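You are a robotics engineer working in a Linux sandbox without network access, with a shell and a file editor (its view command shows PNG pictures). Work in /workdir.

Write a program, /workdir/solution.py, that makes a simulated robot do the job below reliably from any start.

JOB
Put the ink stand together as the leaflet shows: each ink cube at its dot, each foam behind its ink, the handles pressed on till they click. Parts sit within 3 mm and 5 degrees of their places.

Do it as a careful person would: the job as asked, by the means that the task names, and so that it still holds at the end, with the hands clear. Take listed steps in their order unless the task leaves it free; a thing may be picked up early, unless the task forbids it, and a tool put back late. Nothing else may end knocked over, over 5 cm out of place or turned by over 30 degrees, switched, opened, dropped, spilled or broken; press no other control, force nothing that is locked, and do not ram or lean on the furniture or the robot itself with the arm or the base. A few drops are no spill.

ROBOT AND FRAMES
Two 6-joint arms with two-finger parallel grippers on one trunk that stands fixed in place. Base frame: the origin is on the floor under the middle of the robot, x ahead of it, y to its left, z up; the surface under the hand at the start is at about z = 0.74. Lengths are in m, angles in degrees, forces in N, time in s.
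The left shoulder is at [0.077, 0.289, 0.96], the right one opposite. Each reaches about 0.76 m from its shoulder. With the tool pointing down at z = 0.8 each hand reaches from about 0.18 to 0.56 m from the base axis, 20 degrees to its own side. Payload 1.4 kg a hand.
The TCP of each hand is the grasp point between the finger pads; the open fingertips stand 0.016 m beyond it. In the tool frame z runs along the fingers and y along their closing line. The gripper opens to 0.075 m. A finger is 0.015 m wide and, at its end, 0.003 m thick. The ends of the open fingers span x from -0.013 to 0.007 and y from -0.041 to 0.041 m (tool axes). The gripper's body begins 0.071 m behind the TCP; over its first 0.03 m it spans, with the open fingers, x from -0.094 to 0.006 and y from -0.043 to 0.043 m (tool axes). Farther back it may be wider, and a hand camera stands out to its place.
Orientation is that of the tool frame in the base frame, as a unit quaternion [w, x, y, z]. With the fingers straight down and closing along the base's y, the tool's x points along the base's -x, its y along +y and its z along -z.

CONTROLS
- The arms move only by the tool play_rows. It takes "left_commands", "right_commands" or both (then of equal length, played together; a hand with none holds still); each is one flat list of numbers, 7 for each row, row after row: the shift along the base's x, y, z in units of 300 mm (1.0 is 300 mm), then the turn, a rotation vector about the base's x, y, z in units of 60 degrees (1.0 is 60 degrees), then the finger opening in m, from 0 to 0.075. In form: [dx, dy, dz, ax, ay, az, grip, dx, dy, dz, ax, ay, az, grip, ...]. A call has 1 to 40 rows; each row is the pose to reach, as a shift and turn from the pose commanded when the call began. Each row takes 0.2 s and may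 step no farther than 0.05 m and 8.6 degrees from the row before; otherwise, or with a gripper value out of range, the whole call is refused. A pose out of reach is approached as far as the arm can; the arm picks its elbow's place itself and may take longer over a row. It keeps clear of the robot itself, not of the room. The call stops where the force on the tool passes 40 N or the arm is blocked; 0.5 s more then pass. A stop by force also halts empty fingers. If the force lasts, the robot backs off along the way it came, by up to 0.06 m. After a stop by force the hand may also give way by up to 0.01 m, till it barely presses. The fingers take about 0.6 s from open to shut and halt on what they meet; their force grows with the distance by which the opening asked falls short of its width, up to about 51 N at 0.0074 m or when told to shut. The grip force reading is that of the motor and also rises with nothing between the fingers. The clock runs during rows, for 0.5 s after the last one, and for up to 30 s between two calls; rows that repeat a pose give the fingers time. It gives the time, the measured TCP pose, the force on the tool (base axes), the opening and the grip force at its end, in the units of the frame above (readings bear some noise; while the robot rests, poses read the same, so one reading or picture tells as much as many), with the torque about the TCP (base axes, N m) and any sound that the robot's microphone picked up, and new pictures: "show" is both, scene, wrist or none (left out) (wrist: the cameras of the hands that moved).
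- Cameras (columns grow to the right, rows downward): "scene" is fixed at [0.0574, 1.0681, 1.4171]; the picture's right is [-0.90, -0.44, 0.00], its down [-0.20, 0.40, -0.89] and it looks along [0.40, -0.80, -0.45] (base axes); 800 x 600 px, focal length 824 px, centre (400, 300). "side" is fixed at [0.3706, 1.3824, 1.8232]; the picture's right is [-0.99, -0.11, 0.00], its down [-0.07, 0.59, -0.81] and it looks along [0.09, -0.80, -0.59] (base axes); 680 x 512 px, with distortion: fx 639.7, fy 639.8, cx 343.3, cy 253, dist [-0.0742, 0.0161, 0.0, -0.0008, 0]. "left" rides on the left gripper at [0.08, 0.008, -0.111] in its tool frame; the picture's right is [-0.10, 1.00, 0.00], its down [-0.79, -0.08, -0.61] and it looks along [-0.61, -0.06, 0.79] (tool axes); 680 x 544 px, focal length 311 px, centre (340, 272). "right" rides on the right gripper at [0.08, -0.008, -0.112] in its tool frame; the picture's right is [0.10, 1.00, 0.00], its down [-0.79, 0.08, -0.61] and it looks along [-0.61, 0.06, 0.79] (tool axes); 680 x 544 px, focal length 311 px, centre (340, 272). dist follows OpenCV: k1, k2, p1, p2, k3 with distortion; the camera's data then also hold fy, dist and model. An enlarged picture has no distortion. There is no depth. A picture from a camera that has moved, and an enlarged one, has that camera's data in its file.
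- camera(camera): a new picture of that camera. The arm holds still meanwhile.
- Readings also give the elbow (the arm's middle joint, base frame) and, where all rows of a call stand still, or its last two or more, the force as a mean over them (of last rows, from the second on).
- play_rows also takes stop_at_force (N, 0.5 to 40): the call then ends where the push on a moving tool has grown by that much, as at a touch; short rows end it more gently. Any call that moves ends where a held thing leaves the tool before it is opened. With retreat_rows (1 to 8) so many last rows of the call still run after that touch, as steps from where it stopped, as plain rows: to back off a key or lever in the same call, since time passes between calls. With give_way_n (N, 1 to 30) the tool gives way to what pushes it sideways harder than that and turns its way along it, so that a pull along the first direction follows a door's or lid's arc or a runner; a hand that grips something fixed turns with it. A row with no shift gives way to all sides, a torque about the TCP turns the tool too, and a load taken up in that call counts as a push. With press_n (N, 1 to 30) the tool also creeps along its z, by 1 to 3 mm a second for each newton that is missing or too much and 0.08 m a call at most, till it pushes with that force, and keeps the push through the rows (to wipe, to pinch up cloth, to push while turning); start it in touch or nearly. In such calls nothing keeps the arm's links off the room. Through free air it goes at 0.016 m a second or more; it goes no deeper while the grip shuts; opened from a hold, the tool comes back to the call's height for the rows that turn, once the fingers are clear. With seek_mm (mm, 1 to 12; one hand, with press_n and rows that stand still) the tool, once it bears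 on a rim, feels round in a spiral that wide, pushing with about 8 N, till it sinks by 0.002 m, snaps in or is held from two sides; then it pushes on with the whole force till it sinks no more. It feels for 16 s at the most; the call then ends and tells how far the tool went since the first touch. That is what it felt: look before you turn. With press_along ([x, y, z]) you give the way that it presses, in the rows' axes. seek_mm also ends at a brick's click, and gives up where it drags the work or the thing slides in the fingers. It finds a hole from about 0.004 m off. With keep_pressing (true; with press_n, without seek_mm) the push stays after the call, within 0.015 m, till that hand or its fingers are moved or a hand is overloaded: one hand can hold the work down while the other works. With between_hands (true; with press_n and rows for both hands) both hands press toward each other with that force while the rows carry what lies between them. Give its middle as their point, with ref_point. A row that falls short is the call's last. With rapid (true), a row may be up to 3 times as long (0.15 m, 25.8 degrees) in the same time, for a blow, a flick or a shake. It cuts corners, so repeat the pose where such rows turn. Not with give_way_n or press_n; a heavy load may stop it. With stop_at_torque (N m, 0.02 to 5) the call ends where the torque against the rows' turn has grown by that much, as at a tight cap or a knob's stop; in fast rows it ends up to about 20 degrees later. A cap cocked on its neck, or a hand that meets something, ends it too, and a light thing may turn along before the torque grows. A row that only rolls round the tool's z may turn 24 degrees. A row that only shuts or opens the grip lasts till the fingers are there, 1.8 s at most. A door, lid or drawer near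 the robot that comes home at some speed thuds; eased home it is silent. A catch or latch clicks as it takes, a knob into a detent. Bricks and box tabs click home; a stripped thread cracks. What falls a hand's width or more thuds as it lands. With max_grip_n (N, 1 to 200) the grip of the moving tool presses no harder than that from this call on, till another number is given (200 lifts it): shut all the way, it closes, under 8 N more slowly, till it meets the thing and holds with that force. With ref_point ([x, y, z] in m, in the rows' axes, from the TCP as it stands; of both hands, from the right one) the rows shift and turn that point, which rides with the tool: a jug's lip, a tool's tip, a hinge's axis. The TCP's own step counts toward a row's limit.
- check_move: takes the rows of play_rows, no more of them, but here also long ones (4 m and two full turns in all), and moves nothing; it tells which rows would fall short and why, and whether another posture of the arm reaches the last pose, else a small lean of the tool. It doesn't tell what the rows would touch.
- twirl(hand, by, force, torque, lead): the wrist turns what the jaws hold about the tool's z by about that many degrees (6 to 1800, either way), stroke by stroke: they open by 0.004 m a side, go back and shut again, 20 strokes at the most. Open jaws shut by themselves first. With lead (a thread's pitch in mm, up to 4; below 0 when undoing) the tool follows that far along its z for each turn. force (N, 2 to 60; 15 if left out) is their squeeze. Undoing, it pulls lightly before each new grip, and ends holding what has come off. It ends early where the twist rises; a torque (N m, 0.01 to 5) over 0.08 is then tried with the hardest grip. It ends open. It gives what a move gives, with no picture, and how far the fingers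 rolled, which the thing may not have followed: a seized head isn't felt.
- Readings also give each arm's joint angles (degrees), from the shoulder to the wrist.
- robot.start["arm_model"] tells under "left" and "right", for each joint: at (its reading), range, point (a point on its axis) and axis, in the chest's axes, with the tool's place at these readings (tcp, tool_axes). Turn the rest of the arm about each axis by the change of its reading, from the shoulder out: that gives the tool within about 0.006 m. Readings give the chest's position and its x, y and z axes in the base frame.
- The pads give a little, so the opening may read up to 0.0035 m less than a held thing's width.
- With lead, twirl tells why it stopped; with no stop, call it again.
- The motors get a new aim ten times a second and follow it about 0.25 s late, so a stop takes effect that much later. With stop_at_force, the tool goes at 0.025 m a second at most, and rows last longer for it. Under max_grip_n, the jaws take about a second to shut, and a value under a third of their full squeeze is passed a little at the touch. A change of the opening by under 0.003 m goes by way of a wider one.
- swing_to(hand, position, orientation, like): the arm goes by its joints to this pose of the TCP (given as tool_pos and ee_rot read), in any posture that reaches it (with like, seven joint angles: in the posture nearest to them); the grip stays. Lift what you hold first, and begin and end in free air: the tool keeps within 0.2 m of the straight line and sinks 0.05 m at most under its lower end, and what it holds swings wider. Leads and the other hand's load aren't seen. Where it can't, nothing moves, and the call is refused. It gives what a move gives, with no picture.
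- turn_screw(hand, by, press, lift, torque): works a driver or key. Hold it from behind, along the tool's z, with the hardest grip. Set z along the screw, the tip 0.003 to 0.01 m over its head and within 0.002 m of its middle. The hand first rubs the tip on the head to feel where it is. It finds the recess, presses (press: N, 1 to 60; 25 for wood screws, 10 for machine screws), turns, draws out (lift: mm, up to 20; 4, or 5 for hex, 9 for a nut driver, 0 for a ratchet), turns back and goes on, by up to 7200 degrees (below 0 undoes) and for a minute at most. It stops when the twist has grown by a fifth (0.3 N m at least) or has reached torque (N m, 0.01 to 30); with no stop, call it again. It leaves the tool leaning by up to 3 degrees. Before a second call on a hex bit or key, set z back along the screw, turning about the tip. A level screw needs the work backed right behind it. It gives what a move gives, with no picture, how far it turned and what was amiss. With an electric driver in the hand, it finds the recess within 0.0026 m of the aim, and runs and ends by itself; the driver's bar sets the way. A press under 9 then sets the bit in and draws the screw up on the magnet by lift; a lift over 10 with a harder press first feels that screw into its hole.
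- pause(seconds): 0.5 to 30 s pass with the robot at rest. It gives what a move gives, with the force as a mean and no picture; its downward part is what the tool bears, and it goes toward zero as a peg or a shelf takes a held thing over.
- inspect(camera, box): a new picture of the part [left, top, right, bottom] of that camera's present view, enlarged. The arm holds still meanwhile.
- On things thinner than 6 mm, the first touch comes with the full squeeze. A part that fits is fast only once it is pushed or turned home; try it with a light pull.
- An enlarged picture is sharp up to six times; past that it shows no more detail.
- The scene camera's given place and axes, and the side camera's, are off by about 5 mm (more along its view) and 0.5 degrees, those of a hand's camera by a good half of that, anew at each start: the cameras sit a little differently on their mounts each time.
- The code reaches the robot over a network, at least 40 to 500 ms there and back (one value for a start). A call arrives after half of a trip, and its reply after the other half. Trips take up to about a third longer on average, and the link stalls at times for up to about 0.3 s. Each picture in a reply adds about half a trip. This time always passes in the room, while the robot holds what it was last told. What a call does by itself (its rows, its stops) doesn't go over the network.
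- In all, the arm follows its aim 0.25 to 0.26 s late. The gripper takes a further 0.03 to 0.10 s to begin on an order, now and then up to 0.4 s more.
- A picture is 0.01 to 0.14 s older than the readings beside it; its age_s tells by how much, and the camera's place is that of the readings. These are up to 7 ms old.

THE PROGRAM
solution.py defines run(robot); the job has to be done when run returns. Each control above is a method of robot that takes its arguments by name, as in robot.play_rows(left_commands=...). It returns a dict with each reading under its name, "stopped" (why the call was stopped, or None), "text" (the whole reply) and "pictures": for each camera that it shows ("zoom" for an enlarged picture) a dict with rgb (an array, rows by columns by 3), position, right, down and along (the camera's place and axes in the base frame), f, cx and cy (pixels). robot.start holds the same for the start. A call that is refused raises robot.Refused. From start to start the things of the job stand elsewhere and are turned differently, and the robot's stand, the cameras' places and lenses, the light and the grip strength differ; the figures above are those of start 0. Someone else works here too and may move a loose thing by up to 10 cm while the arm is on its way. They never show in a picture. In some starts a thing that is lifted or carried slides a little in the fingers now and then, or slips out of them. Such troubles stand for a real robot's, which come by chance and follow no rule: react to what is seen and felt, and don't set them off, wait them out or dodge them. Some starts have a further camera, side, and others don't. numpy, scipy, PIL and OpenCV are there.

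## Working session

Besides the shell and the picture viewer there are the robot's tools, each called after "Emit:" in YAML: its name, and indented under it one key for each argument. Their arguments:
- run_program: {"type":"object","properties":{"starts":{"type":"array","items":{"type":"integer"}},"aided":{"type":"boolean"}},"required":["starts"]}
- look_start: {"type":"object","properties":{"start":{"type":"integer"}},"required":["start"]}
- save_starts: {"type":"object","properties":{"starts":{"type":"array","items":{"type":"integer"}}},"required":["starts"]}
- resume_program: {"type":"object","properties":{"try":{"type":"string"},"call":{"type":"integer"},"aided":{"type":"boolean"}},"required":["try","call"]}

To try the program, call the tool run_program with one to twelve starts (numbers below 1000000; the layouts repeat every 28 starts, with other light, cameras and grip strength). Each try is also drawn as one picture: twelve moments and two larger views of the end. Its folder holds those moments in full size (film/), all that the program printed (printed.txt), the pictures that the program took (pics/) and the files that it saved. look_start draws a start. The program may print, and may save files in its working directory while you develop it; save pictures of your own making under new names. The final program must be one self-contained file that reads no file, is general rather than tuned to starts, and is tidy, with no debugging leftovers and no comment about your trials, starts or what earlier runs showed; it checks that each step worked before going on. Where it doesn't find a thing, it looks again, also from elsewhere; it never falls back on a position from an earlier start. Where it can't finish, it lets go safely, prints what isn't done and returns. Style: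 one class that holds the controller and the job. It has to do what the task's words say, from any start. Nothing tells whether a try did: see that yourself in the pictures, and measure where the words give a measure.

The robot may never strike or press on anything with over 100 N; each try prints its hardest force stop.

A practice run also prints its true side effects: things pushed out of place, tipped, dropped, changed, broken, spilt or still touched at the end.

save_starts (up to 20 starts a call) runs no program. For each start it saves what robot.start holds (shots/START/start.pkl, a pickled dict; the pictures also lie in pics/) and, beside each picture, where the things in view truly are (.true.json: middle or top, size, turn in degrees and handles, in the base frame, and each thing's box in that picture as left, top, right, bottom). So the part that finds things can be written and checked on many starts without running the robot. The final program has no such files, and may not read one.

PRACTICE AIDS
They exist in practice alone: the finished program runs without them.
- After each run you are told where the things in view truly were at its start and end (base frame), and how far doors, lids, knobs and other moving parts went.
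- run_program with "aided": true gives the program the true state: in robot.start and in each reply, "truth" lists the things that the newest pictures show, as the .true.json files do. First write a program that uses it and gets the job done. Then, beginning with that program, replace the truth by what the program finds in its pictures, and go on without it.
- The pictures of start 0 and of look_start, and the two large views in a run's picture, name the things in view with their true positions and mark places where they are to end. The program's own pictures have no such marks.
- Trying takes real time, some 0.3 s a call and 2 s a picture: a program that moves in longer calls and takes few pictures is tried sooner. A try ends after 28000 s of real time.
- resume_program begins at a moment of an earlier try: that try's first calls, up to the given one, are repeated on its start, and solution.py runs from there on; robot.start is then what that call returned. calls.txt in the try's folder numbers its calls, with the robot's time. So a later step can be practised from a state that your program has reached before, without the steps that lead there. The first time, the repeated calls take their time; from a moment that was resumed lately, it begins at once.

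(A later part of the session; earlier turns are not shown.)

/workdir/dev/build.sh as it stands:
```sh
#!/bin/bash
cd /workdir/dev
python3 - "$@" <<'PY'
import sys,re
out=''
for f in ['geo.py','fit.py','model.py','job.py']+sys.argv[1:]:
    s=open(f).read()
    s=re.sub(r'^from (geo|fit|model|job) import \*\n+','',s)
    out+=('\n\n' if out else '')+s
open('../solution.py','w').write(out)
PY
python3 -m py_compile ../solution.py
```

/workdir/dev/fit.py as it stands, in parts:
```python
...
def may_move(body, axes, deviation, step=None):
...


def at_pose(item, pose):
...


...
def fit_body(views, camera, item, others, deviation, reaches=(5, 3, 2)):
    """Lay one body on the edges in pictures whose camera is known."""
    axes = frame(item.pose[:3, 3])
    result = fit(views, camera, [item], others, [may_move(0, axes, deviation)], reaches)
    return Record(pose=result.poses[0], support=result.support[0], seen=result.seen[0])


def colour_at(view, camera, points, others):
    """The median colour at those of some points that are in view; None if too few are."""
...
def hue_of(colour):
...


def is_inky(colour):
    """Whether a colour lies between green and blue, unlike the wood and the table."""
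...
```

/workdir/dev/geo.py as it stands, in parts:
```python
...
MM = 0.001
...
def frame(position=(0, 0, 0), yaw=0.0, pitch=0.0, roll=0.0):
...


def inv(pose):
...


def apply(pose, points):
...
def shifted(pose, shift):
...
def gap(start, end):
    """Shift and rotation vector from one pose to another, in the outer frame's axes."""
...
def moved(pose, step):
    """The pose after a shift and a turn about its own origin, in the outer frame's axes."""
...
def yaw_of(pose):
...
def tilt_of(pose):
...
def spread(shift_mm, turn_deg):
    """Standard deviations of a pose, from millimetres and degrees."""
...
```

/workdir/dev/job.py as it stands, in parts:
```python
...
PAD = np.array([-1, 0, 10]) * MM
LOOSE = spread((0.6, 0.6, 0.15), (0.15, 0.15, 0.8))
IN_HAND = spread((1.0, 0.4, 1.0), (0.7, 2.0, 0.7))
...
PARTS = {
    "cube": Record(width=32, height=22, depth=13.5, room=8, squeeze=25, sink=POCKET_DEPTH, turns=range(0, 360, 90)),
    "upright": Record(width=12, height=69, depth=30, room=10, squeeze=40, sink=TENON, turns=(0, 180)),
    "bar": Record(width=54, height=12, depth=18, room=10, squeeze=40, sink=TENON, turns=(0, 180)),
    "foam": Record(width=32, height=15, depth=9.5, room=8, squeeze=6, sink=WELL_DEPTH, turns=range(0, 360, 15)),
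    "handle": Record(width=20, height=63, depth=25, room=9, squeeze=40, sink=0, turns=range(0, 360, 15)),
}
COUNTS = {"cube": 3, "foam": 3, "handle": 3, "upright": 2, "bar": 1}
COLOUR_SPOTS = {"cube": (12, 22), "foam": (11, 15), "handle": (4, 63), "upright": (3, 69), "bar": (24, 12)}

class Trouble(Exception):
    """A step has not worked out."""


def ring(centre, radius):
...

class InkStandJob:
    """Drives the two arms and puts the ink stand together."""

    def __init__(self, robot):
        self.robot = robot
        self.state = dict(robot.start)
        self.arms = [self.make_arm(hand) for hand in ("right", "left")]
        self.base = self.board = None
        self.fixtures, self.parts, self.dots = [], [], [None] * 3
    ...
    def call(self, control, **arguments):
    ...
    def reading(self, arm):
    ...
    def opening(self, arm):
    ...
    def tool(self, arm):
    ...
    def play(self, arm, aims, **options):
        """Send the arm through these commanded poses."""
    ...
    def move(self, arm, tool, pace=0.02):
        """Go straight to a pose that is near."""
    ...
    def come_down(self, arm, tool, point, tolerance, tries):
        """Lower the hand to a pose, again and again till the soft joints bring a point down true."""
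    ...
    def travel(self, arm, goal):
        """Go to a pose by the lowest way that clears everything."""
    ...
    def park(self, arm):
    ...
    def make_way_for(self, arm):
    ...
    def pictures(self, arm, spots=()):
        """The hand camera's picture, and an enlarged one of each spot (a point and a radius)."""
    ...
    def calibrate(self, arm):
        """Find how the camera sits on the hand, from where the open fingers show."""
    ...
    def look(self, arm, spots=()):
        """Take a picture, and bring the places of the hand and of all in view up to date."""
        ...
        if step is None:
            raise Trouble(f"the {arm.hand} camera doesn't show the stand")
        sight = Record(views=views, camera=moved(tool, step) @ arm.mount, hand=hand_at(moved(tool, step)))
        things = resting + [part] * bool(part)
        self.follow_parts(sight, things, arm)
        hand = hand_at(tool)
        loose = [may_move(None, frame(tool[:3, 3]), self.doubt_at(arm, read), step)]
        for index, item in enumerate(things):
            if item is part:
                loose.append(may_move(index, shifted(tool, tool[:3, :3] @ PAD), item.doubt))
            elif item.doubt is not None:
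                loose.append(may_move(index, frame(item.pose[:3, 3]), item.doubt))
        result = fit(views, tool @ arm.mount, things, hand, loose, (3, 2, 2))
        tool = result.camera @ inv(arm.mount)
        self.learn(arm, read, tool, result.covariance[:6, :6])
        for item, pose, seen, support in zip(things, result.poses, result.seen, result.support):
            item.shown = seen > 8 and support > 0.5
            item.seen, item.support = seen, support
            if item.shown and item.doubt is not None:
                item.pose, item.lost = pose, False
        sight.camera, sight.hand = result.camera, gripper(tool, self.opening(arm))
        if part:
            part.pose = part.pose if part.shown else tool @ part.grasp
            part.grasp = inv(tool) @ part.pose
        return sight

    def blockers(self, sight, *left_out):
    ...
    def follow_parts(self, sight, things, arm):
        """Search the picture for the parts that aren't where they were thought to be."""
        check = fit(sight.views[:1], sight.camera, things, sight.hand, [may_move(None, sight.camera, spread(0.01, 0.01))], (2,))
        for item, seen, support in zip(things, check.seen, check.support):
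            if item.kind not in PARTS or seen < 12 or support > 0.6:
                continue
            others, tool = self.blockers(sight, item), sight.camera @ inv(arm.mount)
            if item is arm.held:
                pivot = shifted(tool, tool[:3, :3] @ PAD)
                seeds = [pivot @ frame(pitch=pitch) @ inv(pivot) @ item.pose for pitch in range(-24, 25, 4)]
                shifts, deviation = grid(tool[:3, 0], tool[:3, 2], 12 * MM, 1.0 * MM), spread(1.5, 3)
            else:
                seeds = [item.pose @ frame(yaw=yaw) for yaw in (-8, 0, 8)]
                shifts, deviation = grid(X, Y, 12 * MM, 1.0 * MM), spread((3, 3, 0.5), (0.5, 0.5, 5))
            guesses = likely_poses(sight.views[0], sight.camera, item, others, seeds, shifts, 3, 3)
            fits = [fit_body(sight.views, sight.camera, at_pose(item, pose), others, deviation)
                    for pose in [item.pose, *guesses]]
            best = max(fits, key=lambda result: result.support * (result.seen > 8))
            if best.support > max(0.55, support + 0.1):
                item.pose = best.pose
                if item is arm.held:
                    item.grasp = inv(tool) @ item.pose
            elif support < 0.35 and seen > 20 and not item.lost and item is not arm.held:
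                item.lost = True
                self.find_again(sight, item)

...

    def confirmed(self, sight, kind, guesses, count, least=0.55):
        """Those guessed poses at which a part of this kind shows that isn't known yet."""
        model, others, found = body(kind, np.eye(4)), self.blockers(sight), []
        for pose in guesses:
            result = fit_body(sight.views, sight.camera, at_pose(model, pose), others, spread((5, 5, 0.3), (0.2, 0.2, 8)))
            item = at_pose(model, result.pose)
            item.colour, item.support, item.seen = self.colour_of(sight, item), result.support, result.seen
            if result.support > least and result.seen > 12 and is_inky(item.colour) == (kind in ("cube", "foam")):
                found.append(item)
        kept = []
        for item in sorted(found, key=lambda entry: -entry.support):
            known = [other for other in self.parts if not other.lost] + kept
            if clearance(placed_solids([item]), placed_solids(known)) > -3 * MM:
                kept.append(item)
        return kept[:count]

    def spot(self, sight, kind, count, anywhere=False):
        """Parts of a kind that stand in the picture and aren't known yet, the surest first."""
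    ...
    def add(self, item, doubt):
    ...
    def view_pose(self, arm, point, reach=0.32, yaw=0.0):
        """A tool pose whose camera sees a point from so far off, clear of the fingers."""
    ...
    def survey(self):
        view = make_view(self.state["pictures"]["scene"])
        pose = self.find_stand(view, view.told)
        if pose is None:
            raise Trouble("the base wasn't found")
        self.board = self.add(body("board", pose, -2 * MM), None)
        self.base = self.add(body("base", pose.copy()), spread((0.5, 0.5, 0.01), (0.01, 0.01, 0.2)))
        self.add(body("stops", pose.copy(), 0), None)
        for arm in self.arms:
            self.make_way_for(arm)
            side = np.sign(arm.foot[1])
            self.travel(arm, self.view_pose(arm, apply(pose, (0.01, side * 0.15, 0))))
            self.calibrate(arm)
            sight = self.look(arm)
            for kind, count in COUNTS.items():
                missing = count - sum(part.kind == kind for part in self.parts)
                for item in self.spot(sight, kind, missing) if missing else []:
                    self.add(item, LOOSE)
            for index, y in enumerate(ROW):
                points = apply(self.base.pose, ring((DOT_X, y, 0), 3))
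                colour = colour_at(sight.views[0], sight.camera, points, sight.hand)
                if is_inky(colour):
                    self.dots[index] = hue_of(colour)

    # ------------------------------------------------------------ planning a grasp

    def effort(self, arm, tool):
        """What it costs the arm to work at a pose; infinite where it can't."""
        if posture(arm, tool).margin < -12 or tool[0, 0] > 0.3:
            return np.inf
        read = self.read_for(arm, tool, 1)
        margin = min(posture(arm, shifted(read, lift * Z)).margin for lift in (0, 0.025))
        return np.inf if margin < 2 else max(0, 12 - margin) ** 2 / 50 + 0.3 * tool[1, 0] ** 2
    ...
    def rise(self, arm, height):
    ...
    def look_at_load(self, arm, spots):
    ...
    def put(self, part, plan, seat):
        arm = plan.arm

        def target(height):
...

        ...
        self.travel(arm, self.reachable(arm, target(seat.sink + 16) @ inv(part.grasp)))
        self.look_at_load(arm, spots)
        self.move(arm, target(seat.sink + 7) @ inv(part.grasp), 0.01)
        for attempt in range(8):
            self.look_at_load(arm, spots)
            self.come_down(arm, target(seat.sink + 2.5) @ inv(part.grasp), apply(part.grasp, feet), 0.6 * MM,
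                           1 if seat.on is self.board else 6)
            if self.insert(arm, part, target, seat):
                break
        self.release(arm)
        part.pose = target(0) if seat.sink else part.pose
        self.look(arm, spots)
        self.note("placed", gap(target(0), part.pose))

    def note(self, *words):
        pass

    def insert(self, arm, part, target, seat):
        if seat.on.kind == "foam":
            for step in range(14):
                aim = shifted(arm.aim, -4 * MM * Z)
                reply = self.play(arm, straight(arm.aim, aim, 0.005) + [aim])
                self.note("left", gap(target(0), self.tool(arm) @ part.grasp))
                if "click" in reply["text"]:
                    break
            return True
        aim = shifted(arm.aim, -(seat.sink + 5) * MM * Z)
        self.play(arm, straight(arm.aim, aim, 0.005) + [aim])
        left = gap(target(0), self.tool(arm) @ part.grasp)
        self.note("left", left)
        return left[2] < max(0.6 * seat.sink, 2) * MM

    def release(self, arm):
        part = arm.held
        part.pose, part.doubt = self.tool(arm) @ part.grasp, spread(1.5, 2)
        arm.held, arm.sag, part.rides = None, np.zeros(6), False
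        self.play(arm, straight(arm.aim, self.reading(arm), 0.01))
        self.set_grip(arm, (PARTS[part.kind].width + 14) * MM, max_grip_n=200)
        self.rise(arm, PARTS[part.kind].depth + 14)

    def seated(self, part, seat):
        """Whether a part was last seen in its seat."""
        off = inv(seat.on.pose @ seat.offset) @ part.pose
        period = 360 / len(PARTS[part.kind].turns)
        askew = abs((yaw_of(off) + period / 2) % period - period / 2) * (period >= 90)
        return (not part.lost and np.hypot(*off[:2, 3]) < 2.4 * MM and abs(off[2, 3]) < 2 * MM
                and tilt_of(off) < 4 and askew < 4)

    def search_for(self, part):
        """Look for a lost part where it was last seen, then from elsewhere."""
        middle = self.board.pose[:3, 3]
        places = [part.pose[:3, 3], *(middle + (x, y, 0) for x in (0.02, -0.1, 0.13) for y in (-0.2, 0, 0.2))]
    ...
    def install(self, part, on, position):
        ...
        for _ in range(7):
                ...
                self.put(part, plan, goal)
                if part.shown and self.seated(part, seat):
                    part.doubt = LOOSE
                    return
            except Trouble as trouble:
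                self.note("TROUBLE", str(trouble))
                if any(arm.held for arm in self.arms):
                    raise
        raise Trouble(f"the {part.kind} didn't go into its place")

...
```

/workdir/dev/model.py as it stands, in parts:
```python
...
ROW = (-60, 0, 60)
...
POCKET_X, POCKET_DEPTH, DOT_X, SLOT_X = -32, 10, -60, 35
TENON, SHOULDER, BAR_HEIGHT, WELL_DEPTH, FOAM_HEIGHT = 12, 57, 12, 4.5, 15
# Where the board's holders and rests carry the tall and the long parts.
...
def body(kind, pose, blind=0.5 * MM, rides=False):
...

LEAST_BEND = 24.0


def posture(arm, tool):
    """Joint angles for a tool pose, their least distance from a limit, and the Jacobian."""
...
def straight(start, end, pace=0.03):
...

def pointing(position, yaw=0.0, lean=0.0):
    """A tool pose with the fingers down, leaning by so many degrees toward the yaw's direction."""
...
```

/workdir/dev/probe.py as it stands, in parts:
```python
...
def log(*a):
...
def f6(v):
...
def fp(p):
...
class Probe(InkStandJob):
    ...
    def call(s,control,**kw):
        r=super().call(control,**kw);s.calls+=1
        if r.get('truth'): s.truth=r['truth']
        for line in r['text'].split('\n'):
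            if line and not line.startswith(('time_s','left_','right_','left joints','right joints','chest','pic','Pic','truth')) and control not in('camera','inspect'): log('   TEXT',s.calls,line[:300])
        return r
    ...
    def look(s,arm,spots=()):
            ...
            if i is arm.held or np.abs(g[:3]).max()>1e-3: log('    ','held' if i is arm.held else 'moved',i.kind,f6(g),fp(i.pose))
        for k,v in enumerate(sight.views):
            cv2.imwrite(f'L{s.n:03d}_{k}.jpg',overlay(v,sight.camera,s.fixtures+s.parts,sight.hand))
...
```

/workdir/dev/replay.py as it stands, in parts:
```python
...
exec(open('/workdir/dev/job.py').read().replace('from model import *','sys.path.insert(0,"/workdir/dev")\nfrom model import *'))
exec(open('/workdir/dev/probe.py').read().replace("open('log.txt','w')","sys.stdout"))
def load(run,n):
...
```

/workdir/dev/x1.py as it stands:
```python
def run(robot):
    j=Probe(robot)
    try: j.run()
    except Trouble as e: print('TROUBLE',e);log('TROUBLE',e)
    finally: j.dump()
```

```bash
cd /workdir/runs/015_start0; cut -c1-220 log.txt; ls
```

```text
look74 #335 r cpu=0.8 surprise [1.0 -1.1 0.4 | 0.0 0.0 -0.1] boa1.00/73 sto0.91/154 foa0.96/71 foa0.88/16 foa0.95/50 han0.97/102 bar0.74/185 upr0.75/41
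     held handle [0.0 0.0 -0.1 | -0.0 0.1 0.0] (527.2 88.8 857.3 | 22.7 0.1 0.2)
     moved bar [-3.7 -2.0 0.1 | -0.0 0.1 0.6] (526.8 31.7 815.6 | 0.1 0.0 0.0)
  play#336 t=466.0 r n=3 read 521.2 99.5 899.7 lag [0.1 -0.1 2.4 | 0.1 0.3 0.2] dq -0.13 0.04 -0.72 0.78 -0.46 -0.09 op 19.2 F [-0.5, -0.1, 0.4] 
look75 #338 r cpu=0.3 surprise [-0.1 -0.2 -0.4 | -0.0 -0.0 -0.0] boa1.00/74 sto0.89/172 foa0.86/52 foa0.96/18 foa0.97/49 han0.95/103 bar0.71/195 upr0.80/52
     held handle [0.0 0.0 -0.0 | -0.0 -0.1 0.0] (524.8 91.3 848.5 | 22.9 0.0 0.2)
  play#339 t=468.5 r n=5 read 521.8 99.4 895.1 lag [0.6 -0.4 1.9 | 0.3 0.1 0.1] dq -0.15 -0.19 -0.03 0.07 -0.34 -0.03 op 19.2 F [-1.1, 0.0, 0.1] 
 * miss [-0.7 -0.5 -2.9 | -0.3 -0.0 -0.1]
  play#340 t=470.2 r n=5 read 520.7 99.7 890.3 lag [0.1 0.1 -0.6 | 0.3 -0.1 0.2] dq -0.06 -0.34 0.91 -0.90 -0.27 -0.14 op 19.2 F [-1.7, -2.5, -0.3] 
 * miss [0.2 -0.5 2.0 | -0.1 0.2 -0.1]
CALLS 340
  play#341 t=471.9 r n=5 read 521.1 99.8 890.2 lag [0.5 0.2 3.3 | 0.3 -0.2 0.1] dq -0.06 -0.43 0.25 -0.25 -0.18 -0.07 op 19.2 F [-1.6, -0.9, -0.9] 
 * left [0.3 0.7 0.5 | 0.1 -0.3 0.0]
  play#342 t=473.6 r n=5 read 522.8 100.3 890.0 lag [2.2 0.7 7.1 | 0.6 -0.5 0.2] dq -0.16 -0.53 -0.22 -0.14 -0.30 -0.22 op 19.2 F [0.4, 0.2, 1.4] 
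 * left [2.2 1.4 0.4 | 0.4 -0.6 0.1]
   TEXT 343 heard: snap
  play#343 t=475.3 r n=5 read 523.0 100.9 889.0 lag [2.4 1.3 10.1 | 0.7 -0.8 0.1] dq -0.09 -0.70 -0.46 0.05 -0.11 -0.16 op 19.2 F [1.0, -0.2, 2.0] 
 * left [2.7 2.1 -0.6 | 0.5 -0.8 0.0]
look76 #345 r cpu=0.3 surprise [-0.0 0.3 0.4 | 0.1 -0.1 -0.0] boa0.97/73 sto0.88/164 foa0.85/45 foa0.96/19 foa0.98/50 han0.90/80 bar0.75/202 upr0.73/53
     moved foam [2.2 2.2 0.2 | 0.0 0.1 -0.0] (527.0 93.0 823.8 | 52.8 0.2 0.3)
     held handle [-0.0 0.0 -0.0 | -0.0 0.4 0.0] (527.6 93.2 838.4 | 22.7 -0.7 0.2)
  play#346 t=478.0 r n=5 read 524.0 101.3 888.8 lag [3.4 1.7 13.9 | 1.0 -1.2 0.0] dq -0.09 -1.03 -0.46 -0.11 0.02 -0.19 op 19.2 F [0.4, 2.2, 4.8] 
 * left [4.2 3.0 -0.2 | 0.7 -1.0 -0.0]
  play#347 t=479.7 r n=5 read 524.5 101.0 888.6 lag [3.9 1.4 17.7 | 1.2 -1.4 -0.0] dq -0.14 -1.44 -0.41 -0.05 0.02 -0.19 op 19.2 F [0.0, 0.8, 5.0] 
 * left [4.8 2.9 -0.4 | 0.9 -1.2 -0.1]
  play#348 t=481.4 r n=5 read 524.4 101.6 888.4 lag [3.8 2.0 21.5 | 1.2 -1.7 -0.0] dq -0.05 -1.74 -0.60 0.21 0.18 -0.23 op 19.2 F [0.1, 0.5, 6.0] 
 * left [5.0 3.5 -0.5 | 1.0 -1.5 -0.1]
look77 #350 r cpu=0.8 surprise [-1.2 -0.3 0.7 | 0.1 0.0 -0.1] boa1.00/66 bas0.45/14 sto0.86/160 foa0.82/45 foa0.81/18 foa0.96/50 han0.90/80 bar0.74/209 upr0.76/57
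     held handle [0.1 0.0 -0.1 | -0.0 0.3 0.0] (528.4 94.0 838.7 | 22.5 -1.4 0.4)
  play#351 t=484.4 r n=5 read 524.3 102.1 888.0 lag [3.7 2.5 25.1 | 1.3 -1.9 -0.0] dq 0.03 -2.01 -0.80 0.51 0.32 -0.23 op 19.2 F [-1.3, -1.8, 4.6] 
 * left [3.6 3.7 -0.2 | 1.0 -1.4 -0.2]
  play#352 t=486.1 r n=5 read 526.0 102.3 887.4 lag [5.4 2.7 28.5 | 1.5 -2.4 -0.1] dq -0.04 -2.29 -0.77 0.21 0.41 -0.35 op 19.2 F [-0.8, -0.4, 6.1] 
 * left [5.7 4.1 -0.7 | 1.2 -1.8 -0.2]
  play#353 t=487.8 r n=5 read 526.5 103.1 887.1 lag [5.9 3.5 32.2 | 1.7 -2.8 -0.1] dq 0.07 -2.65 -0.67 0.01 0.71 -0.38 op 19.2 F [-1.5, -0.6, 7.7] 
 * left [6.7 5.0 -0.9 | 1.4 -2.3 -0.3]
look78 #355 r cpu=0.2 surprise [0.1 0.0 0.7 | 0.0 -0.1 -0.1] boa0.95/64 bas0.41/13 sto0.87/150 foa0.75/46 foa0.79/17 foa0.99/51 han0.95/79 bar0.74/207 upr0.77/53
     held handle [1.9 0.1 -2.0 | -0.1 3.0 0.1] (529.1 94.8 838.4 | 22.3 0.2 0.5)
  play#356 t=490.3 r n=5 read 528.1 104.1 887.0 lag [7.5 4.5 36.1 | 2.0 -3.3 -0.1] dq 0.04 -2.87 -0.84 -0.19 0.72 -0.44 op 19.2 F [-2.1, -1.9, 6.8] 
 * left [6.3 5.3 -0.2 | 0.7 -0.1 -0.4]
  play#357 t=492.0 r n=5 read 529.6 105.2 887.2 lag [9.0 5.6 40.3 | 2.3 -3.7 -0.2] dq 0.05 -3.00 -1.27 -0.11 0.86 -0.47 op 19.2 F [-3.4, -2.4, 8.0] 
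 * left [8.2 6.6 0.2 | 1.0 -0.5 -0.4]
  play#358 t=493.7 r n=5 read 531.7 106.8 887.4 lag [11.1 7.2 44.5 | 3.0 -4.5 -0.2] dq 0.03 -3.41 -0.92 -1.08 0.87 -0.50 op 19.2 F [-2.9, -2.0, 8.5] 
 * left [10.9 8.8 0.6 | 1.6 -1.2 -0.4]
LOOK FAILED 79 the right camera doesn't show the stand
L074_0.jpg
L074_1.jpg
L075_0.jpg
L075_1.jpg
L076_0.jpg
L076_1.jpg
L077_0.jpg
L077_1.jpg
L078_0.jpg
L078_1.jpg
S074.pkl
S075.pkl
S076.pkl
S077.pkl
S078.pkl
S079.pkl
calls.txt
film
film.png
log.txt
pics
printed.txt
solution.py
```

```bash
cd /workdir/dev; cat > t16.py <<'E'
exec(open('/workdir/dev/replay.py').read())
j,arm,spots=load('014_start0',1)
sight=j.look(arm,spots)
for kind in('cube','foam'):
    for it in j.spot(sight,kind,3): j.add(it,LOOSE)
oc=InkStandJob.confirmed
def conf(s,sight,kind,guesses,count,least=.55):
    model=body(kind,np.eye(4));others=s.blockers(sight)
    for pose in guesses:
        r=fit_body(sight.views,sight.camera,at_pose(model,pose),others,spread((5,5,.3),(.2,.2,8)))
        print(fp(pose),fp(r.pose),round(r.support,2),round(r.seen))
    return oc(s,sight,kind,guesses,count,least)
Probe.confirmed=conf
j.spot(sight,'handle',3)
E
python3 t16.py
```

```text
look1 #9 l cpu=2.9 surprise [0.3 -11.9 -0.6 | 0.4 0.2 -0.6] boa0.79/116 bas0.88/366 sto0.77/151 cub0.96/42 foa0.71/13 foa0.79/16 han0.93/21 han0.90/25 bar0.86/332
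spot cube cpu=1.6
spot foam cpu=0.4
(471.5 230.3 749.0 | -0.2 0.0 0.0) (470.4 229.0 749.0 | -0.2 0.0 0.0) 0.6 19
(471.7 308.3 749.0 | -0.2 0.0 0.0) (471.7 308.7 749.0 | -0.2 -0.0 0.0) 0.37 19
(639.5 257.4 749.0 | -0.2 0.0 0.0) (639.5 257.4 749.0 | -0.2 0.0 0.0) 0.0 0
(631.5 255.6 749.0 | -0.2 0.0 0.0) (631.5 255.6 749.0 | -0.2 0.0 0.0) 0.0 0
(493.5 220.1 749.0 | -0.2 0.0 0.0) (496.3 220.0 749.0 | -0.2 0.0 -0.0) 0.33 20
(595.3 157.6 749.0 | -0.2 0.0 0.0) (594.9 158.3 749.0 | -0.2 -0.0 0.0) 0.26 49
(587.1 155.8 749.0 | -0.2 0.0 0.0) (585.4 155.8 749.0 | -0.2 0.0 -0.0) 0.33 54
(505.1 146.1 771.0 | -0.2 0.0 0.0) (505.1 145.8 771.0 | -0.2 0.0 -0.0) 0.43 49
(491.1 146.3 771.0 | -0.2 0.0 0.0) (490.3 146.1 771.0 | -0.2 0.0 -0.0) 0.37 38
(486.0 -131.7 749.0 | -0.2 0.0 0.0) (487.4 -133.7 749.0 | -0.2 0.0 0.0) 0.2 16
(499.7 304.1 749.0 | -0.2 0.0 0.0) (499.3 304.1 749.0 | -0.2 -0.0 0.0) 0.27 20
(498.0 -129.9 749.0 | -0.2 0.0 0.0) (497.7 -129.5 749.0 | -0.2 0.0 -0.0) 0.33 20
(488.3 -73.9 771.0 | -0.2 0.0 0.0) (487.7 -71.3 771.0 | -0.2 0.0 -0.0) 0.31 26
(423.1 146.5 771.0 | -0.2 0.0 0.0) (422.0 146.7 771.0 | -0.2 -0.0 -0.0) 0.3 28
(550.4 433.8 740.0 | -0.2 0.0 0.0) (549.7 433.4 740.0 | -0.2 0.0 0.0) 0.21 27
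(479.3 164.3 749.0 | -0.2 0.0 0.0) (479.5 163.7 749.0 | -0.2 -0.0 -0.0) 0.27 21
(438.9 106.3 771.0 | -0.2 0.0 0.0) (439.6 107.3 771.0 | -0.2 -0.0 0.0) 0.35 27
(422.3 -41.5 771.0 | -0.2 0.0 0.0) (421.3 -40.6 771.0 | -0.2 -0.0 -0.0) 0.28 35
spot handle cpu=0.6 
      (470.4 229.0 749.0 | -0.2 0.0 0.0) 0.60/19 (array([121.,  99.,  65.], dtype=float32), 37)
```

View /workdir/runs/014_start0/L001_0.jpg

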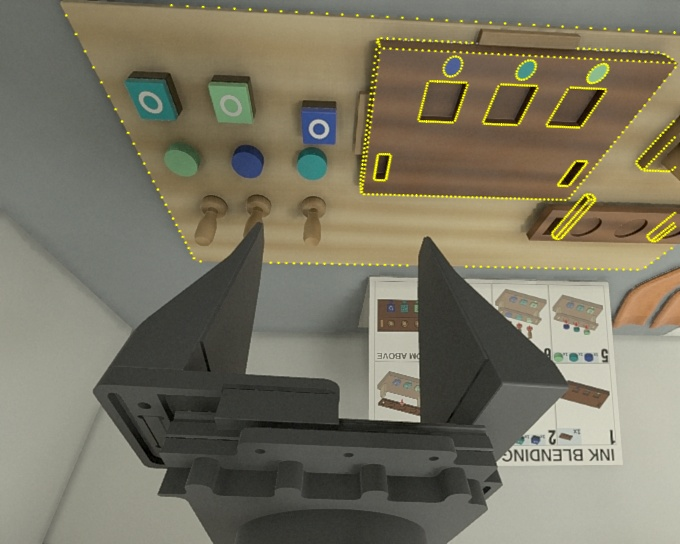

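```bash
cd /workdir/dev; cat > t17.py <<'E'
exec(open('/workdir/dev/replay.py').read())
import re
np.set_printoptions(precision=2,suppress=True,linewidth=150)
j,arm,spots=load('015_start0',76)
rd=j.reading(arm);J=posture(arm,rd).jacobian;lever=rd[:3,:3]@arm.held.grasp[:3,3]
T=[];Q=[]
for l in open('/workdir/runs/015_start0/log.txt'):
    m=re.search(r'play#(\d+).* dq (.*) op.*F (\[.*\])',l)
    if m and int(m[1])>343:
        F=np.array(eval(m[3]));T.append(J.T@np.r_[F,np.cross(lever,F)]);Q.append(np.radians(np.array(m[2].split(),float)))
T=np.array(T);Q=np.array(Q);print(T.mean(0),np.degrees(Q.mean(0)),T.mean(0)/Q.mean(0))
print(J.T@np.r_[Z,np.cross(lever,Z)])
for K in([80,80,80,40,10,10],[80,80,80,10,10,10],[80,80,80,20,10,10],[80,80,130,80,10,10]):
    d=J@(J.T@np.r_[Z,np.cross(lever,Z)]/np.array(K));p=d[:3]+np.cross(d[3:],lever)
    print(K,'mm/N',p*1000,f6(d/p[2]*.01))
E
python3 t17.py
```

```text
[ 0.22 -3.64 -2.08 -0.51  0.11 -0.02] [-0.01 -2.27 -0.75 -0.07  0.46 -0.33] [-1141.79    91.94   158.98   436.43    14.38     3.36]
[ 0.   -0.6  -0.39 -0.13  0.03 -0.  ]
[80, 80, 80, 40, 10, 10] mm/N [2.63 1.73 6.83] [2.8 1.8 9.9 | 0.8 -1.1 -0.1]
[80, 80, 80, 10, 10, 10] mm/N [4.5  3.54 8.18] [4.2 3.3 9.8 | 1.1 -1.4 -0.1]
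[80, 80, 80, 20, 10, 10] mm/N [3.25 2.33 7.28] [3.3 2.3 9.9 | 0.9 -1.2 -0.1]
[80, 80, 130, 80, 10, 10] mm/N [1.94 1.07 5.89] [2.3 1.2 9.9 | 0.7 -1.0 -0.2]
```

```bash
cd /workdir; ls shots/0 shots/0/pics; python3 -c "
import json
d=json.load(open('shots/0/pics/000_scene.true.json'));print(type(d));print(json.dumps(d)[:900])"; sed -n 1,200p /dev/null; ls runs/014_start0/pics | head -5; du -sh runs; df -h /workdir | tail -1
```

```text
shots/0:
pics
start.pkl

shots/0/pics:
000_left.json
000_left.png
000_left.true.json
000_right.json
000_right.png
000_right.true.json
000_scene.json
000_scene.png
000_scene.true.json
000_side.json
000_side.png
000_side.true.json
<class 'dict'>
{"time_s": 0.0, "things": [{"name": "beech upright", "centre": [0.49, 0.245, 0.785], "size": [0.012, 0.05, 0.069], "yaw": -90.0, "tilt": 0, "foot_top_z": [0.751, 0.82], "box": [368, 386, 405, 432]}, {"name": "beech upright", "centre": [0.49, 0.325, 0.785], "size": [0.012, 0.05, 0.069], "yaw": -90.0, "tilt": 0, "foot_top_z": [0.751, 0.82], "box": [338, 417, 378, 466]}, {"name": "well bar", "centre": [0.605, 0.277, 0.765], "size": [0.24, 0.054, 0.012], "yaw": -90.0, "tilt": 0, "foot_top_z": [0.759, 0.771], "box": [233, 367, 361, 474]}, {"name": "mint green ink cube", "centre": [0.47, -0.198, 0.76], "size": [0.032, 0.032, 0.022], "yaw": -90.0, "tilt": 0, "foot_top_z": [0.749, 0.771], "box": [499, 289, 522, 310]}, {"name": "mint green blending foam", "centre": [0.535, -0.266, 0.756], "size": [0.032, 0.032, 0.015], "yaw": -90.0, "tilt": 0, "foot_top_z": [0.749, 0.764], "box": [481, 272, 498, 
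000_left.json
000_left.png
000_right.json
000_right.png
000_scene.json
673M	runs
/dev/vda        252G  2.3G   79G   3% /
```

```bash
cd /workdir/dev; cp job.py job_v1.py; python3 - <<'E'
s=open('model.py').read()
s=s.replace("12, 57, 12, 4.5, 15","12, 57, 12, 5, 15")
s=s.replace('''def pointing(''','''def yielding(arm, tool, point):
    """How the tool gives way while a point on it is pushed up by a unit length."""
    jacobian, lever = posture(arm, tool).jacobian, tool[:3, :3] @ point
    step = jacobian @ (jacobian.T @ np.r_[Z, np.cross(lever, Z)] / STIFFNESS)
    return step / (step[:3] + np.cross(step[3:], lever))[2]


def pointing(''')
s=s.replace("LEAST_BEND = 24.0\n","LEAST_BEND = 24.0\nSTIFFNESS = np.array([80, 80, 110, 60, 10, 10])\n")
open('model.py','w').write(s)
s=open('fit.py').read()
s=s.replace('''    return Record(pose=result.poses[0], support=result.support[0], seen=result.seen[0])''','''    return Record(pose=result.poses[0], support=result.support[0], seen=result.seen[0],
                  merit=merit_of(result.support[0], result.seen[0]))


def merit_of(support, seen):
    """The evidence for a pose: outline that shows counts for it, outline that is missing against it."""
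    return seen * (support - 0.45)''')
open('fit.py','w').write(s)
s=open('job.py').read()
s=s.replace("LOOSE = spread((0.6, 0.6, 0.15), (0.15, 0.15, 0.8))","LEVEL = spread((0.6, 0.6, 0.01), (0.01, 0.01, 0.8))\nASKEW = spread(0.8, 1.5)")
s=s.replace("self.add(item, LOOSE)","self.add(item, LEVEL)")
s=s.replace('''            if item is part:
                loose.append(may_move(index, shifted(tool, tool[:3, :3] @ PAD), item.doubt))
''','''            if item is part:
                loose.append(may_move(index, shifted(tool, tool[:3, :3] @ PAD), item.doubt))
''')
s=s.replace('''            if item.shown and item.doubt is not None:
                item.pose, item.lost = pose, False
''','''            if item.shown and item.doubt is not None:
                item.pose, item.lost = unspun(item, pose), False
''')
s=s.replace('''            best = max(fits, key=lambda result: result.support * (result.seen > 8))
            if best.support > max(0.55, support + 0.1):
                item.pose = best.pose
''','''            best = max(fits, key=lambda result: result.merit)
            if best.support > max(0.55, support + 0.1) and best.merit > merit_of(support, seen) + 3:
                item.pose = unspun(item, best.pose)
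''')
s=s.replace('''class InkStandJob:''','''def unspun(item, pose):
    """A new pose for a thing; a round one keeps its turn about its own axis."""
    return pose @ frame(yaw=yaw_of(inv(pose) @ item.pose)) if item.kind in ("foam", "handle") else pose


class InkStandJob:''')
a=s.index("        for arm in self.arms:\n            self.make_way_for(arm)\n            side");b=s.index("    # ------------------------------------------------------------ planning a grasp")
s=s[:a]+'''        for number, (x, y) in enumerate(VIEWPOINTS):
            point = apply(self.board.pose, (x, y, 0))
            arm = self.arms[int(y > 0)] if number < 2 else min(self.arms, key=lambda a: np.linalg.norm(a.foot - point))
            self.make_way_for(arm)
            self.travel(arm, self.view_pose(arm, point, 0.32 if number < 2 else 0.27))
            if number < 2:
                self.calibrate(arm)
            sight = self.look(arm)
            for kind, count in COUNTS.items():
                missing = count - sum(part.kind == kind for part in self.parts)
                for item in self.spot(sight, kind, missing) if missing else []:
                    self.add(item, LEVEL)
            for index, y in enumerate(ROW):
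                points = apply(self.base.pose, ring((DOT_X, y, 0), 3))
                colour = colour_at(sight.views[0], sight.camera, points, sight.hand)
                if is_inky(colour):
                    self.dots[index] = hue_of(colour)
            if number and len(self.parts) == sum(COUNTS.values()) and None not in self.dots:
                return
        raise Trouble("not all parts were found")

'''+s[b:]
s=s.replace('''class Trouble(''','''VIEWPOINTS = [(0.03, -0.16), (0.03, 0.16), (0.08, -0.24), (0.05, 0.24), (-0.06, -0.22), (-0.06, 0.22), (-0.1, 0), (0.1, 0)]


class Trouble(''')
s=s.replace("def confirmed(self, sight, kind, guesses, count, least=0.55):","def confirmed(self, sight, kind, guesses, count, least=0.68):")
s=s.replace('''COUNTS = {"cube": 3, "foam": 3, "handle": 3, "upright": 2, "bar": 1}''','''COUNTS = {"bar": 1, "upright": 2, "cube": 3, "foam": 3, "handle": 3}''')
s=s.replace("depth=9.5, room=8","depth=10.5, room=8")
a=s.index("        for attempt in range(8):\n            self.look_at_load");b=s.index("    def release(")
s=s[:a]+'''        self.look_at_load(arm, spots)
        for attempt in range(8):
            self.come_down(arm, target(seat.sink + 2.5) @ inv(part.grasp), apply(part.grasp, feet), 0.6 * MM,
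                           1 if seat.on is self.board else 6)
            if seat.on.kind == "foam":
                self.look_at_load(arm, spots)
                self.note("before", gap(target(0), part.pose))
                if np.hypot(*gap(target(0), part.pose)[:2]) > (1.2 + 0.1 * attempt) * MM:
                    continue
                if self.press_on(arm):
                    break
            else:
                self.push(arm, seat.sink + 2.5, 3)
                self.look_at_load(arm, spots)
                left = apply(part.pose, feet) - apply(target(0), feet)
                self.note("left", gap(target(0), part.pose))
                if left[:, 2].max() < max(0.65 * seat.sink, 2) * MM:
                    break
            self.move(arm, target(seat.sink + 7) @ inv(part.grasp), 0.008)
            self.look_at_load(arm, spots)
        self.release(arm)
        self.look(arm, spots)
        self.note("placed", gap(target(0), part.pose))
        if part.shown and tilt_of(part.pose) < 3 and abs(gap(target(0), part.pose)[2]) < 2 * MM:
            part.pose, part.doubt = frame((*part.pose[:2, 3], target(0)[2, 3]), yaw_of(part.pose)), LEVEL
        else:
            part.doubt = ASKEW

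    def note(self, *words):
        pass

    def push(self, arm, free, beyond):
        """Go down by so many mm, and then bear down by so many more, without sliding off sideways."""
        low = shifted(arm.aim, -free * MM * Z)
        aim = moved(low, -beyond * MM * yielding(arm, low, arm.held.grasp[:3, 3]))
        return self.play(arm, straight(arm.aim, low, 0.005) + straight(low, aim, 0.005) + [aim])

    def press_on(self, arm):
        """Press a handle on its foam till it clicks."""
        for step in range(8):
            text = self.push(arm, 0 if step else 2.5, 4)["text"]
            self.note("press", gap(self.reading(arm), arm.aim))
            if "snap" in text or "click" in text:
                return True
        return False

'''+s[b:]
s=s.replace('''        self.rise(arm, PARTS[part.kind].depth + 14)
''','''        self.rise(arm, PARTS[part.kind].depth + 14)

    def recover(self):
        for arm in self.arms:
            if arm.held:
                part = arm.held
                part.pose, part.lost, part.rides, arm.held = self.tool(arm) @ part.grasp, True, False, None
                self.play(arm, [arm.aim] * 3)
                self.note("opening", str(self.opening(arm)))
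                self.pictures(arm)
                self.call("camera", camera="scene")
                raise Trouble("stop here")
''')
s=s.replace('''                if any(arm.held for arm in self.arms):
                    raise
''','''                self.recover()
''')
s=s.replace('''                if part.shown and self.seated(part, seat):
                    part.doubt = LOOSE
                    return
''','''                if self.seated(part, seat):
                    return
''')
s=s.replace('''        part.pose, part.doubt = self.tool(arm) @ part.grasp, spread(1.5, 2)
''','''        part.pose, part.doubt = self.tool(arm) @ part.grasp, spread(1.5, 2)
''')
s=s.replace('''        self.release(arm)
        self.look(arm, spots)
''','''        self.release(arm)
        part.pose = target(0) if seat.sink else part.pose
        self.look(arm, spots)
''')
s+='''        for arm in self.arms:
            self.park(arm)
'''
open('job.py','w').write(s)
s=open('probe.py').read()
s=s.replace("        if r.get('truth'): s.truth=r['truth']\n","        if r.get('truth'): s.truth=r['truth']\n        if r.get('stopped'): log('   STOPPED',r['stopped'])\n")
s=s.replace("        for k,v in enumerate(sight.views):","""        if s.truth:
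            T=s.truth['things'] if isinstance(s.truth,dict) else s.truth
            for t in T:
                if t['name']=='ink stand base': s.tb=np.array(t['centre'])+.011*Z
            for i in s.parts:
                if hasattr(s,'tb') and (i is arm.held or (spots and np.linalg.norm(i.pose[:3,3]-spots[0][0])<.045)):
                    c=apply(inv(s.base.pose),apply(i.pose,PARTS[i.kind].height/2*MM*Z))
                    c2=[(np.linalg.norm(np.array(t['centre'])-s.tb-c),t) for t in T if i.kind in t['name']]
                    if c2:
                        t=min(c2,key=lambda e:e[0])[1];log('     truth',i.kind,'est-true',((c-np.array(t['centre'])+s.tb)*1000).round(1),'tilt',t['tilt'],round(tilt_of(i.pose),1))
        for k,v in enumerate(sight.views):""")
open('probe.py','w').write(s)
E
./build.sh probe.py x1.py
```

```text
(no output)
```

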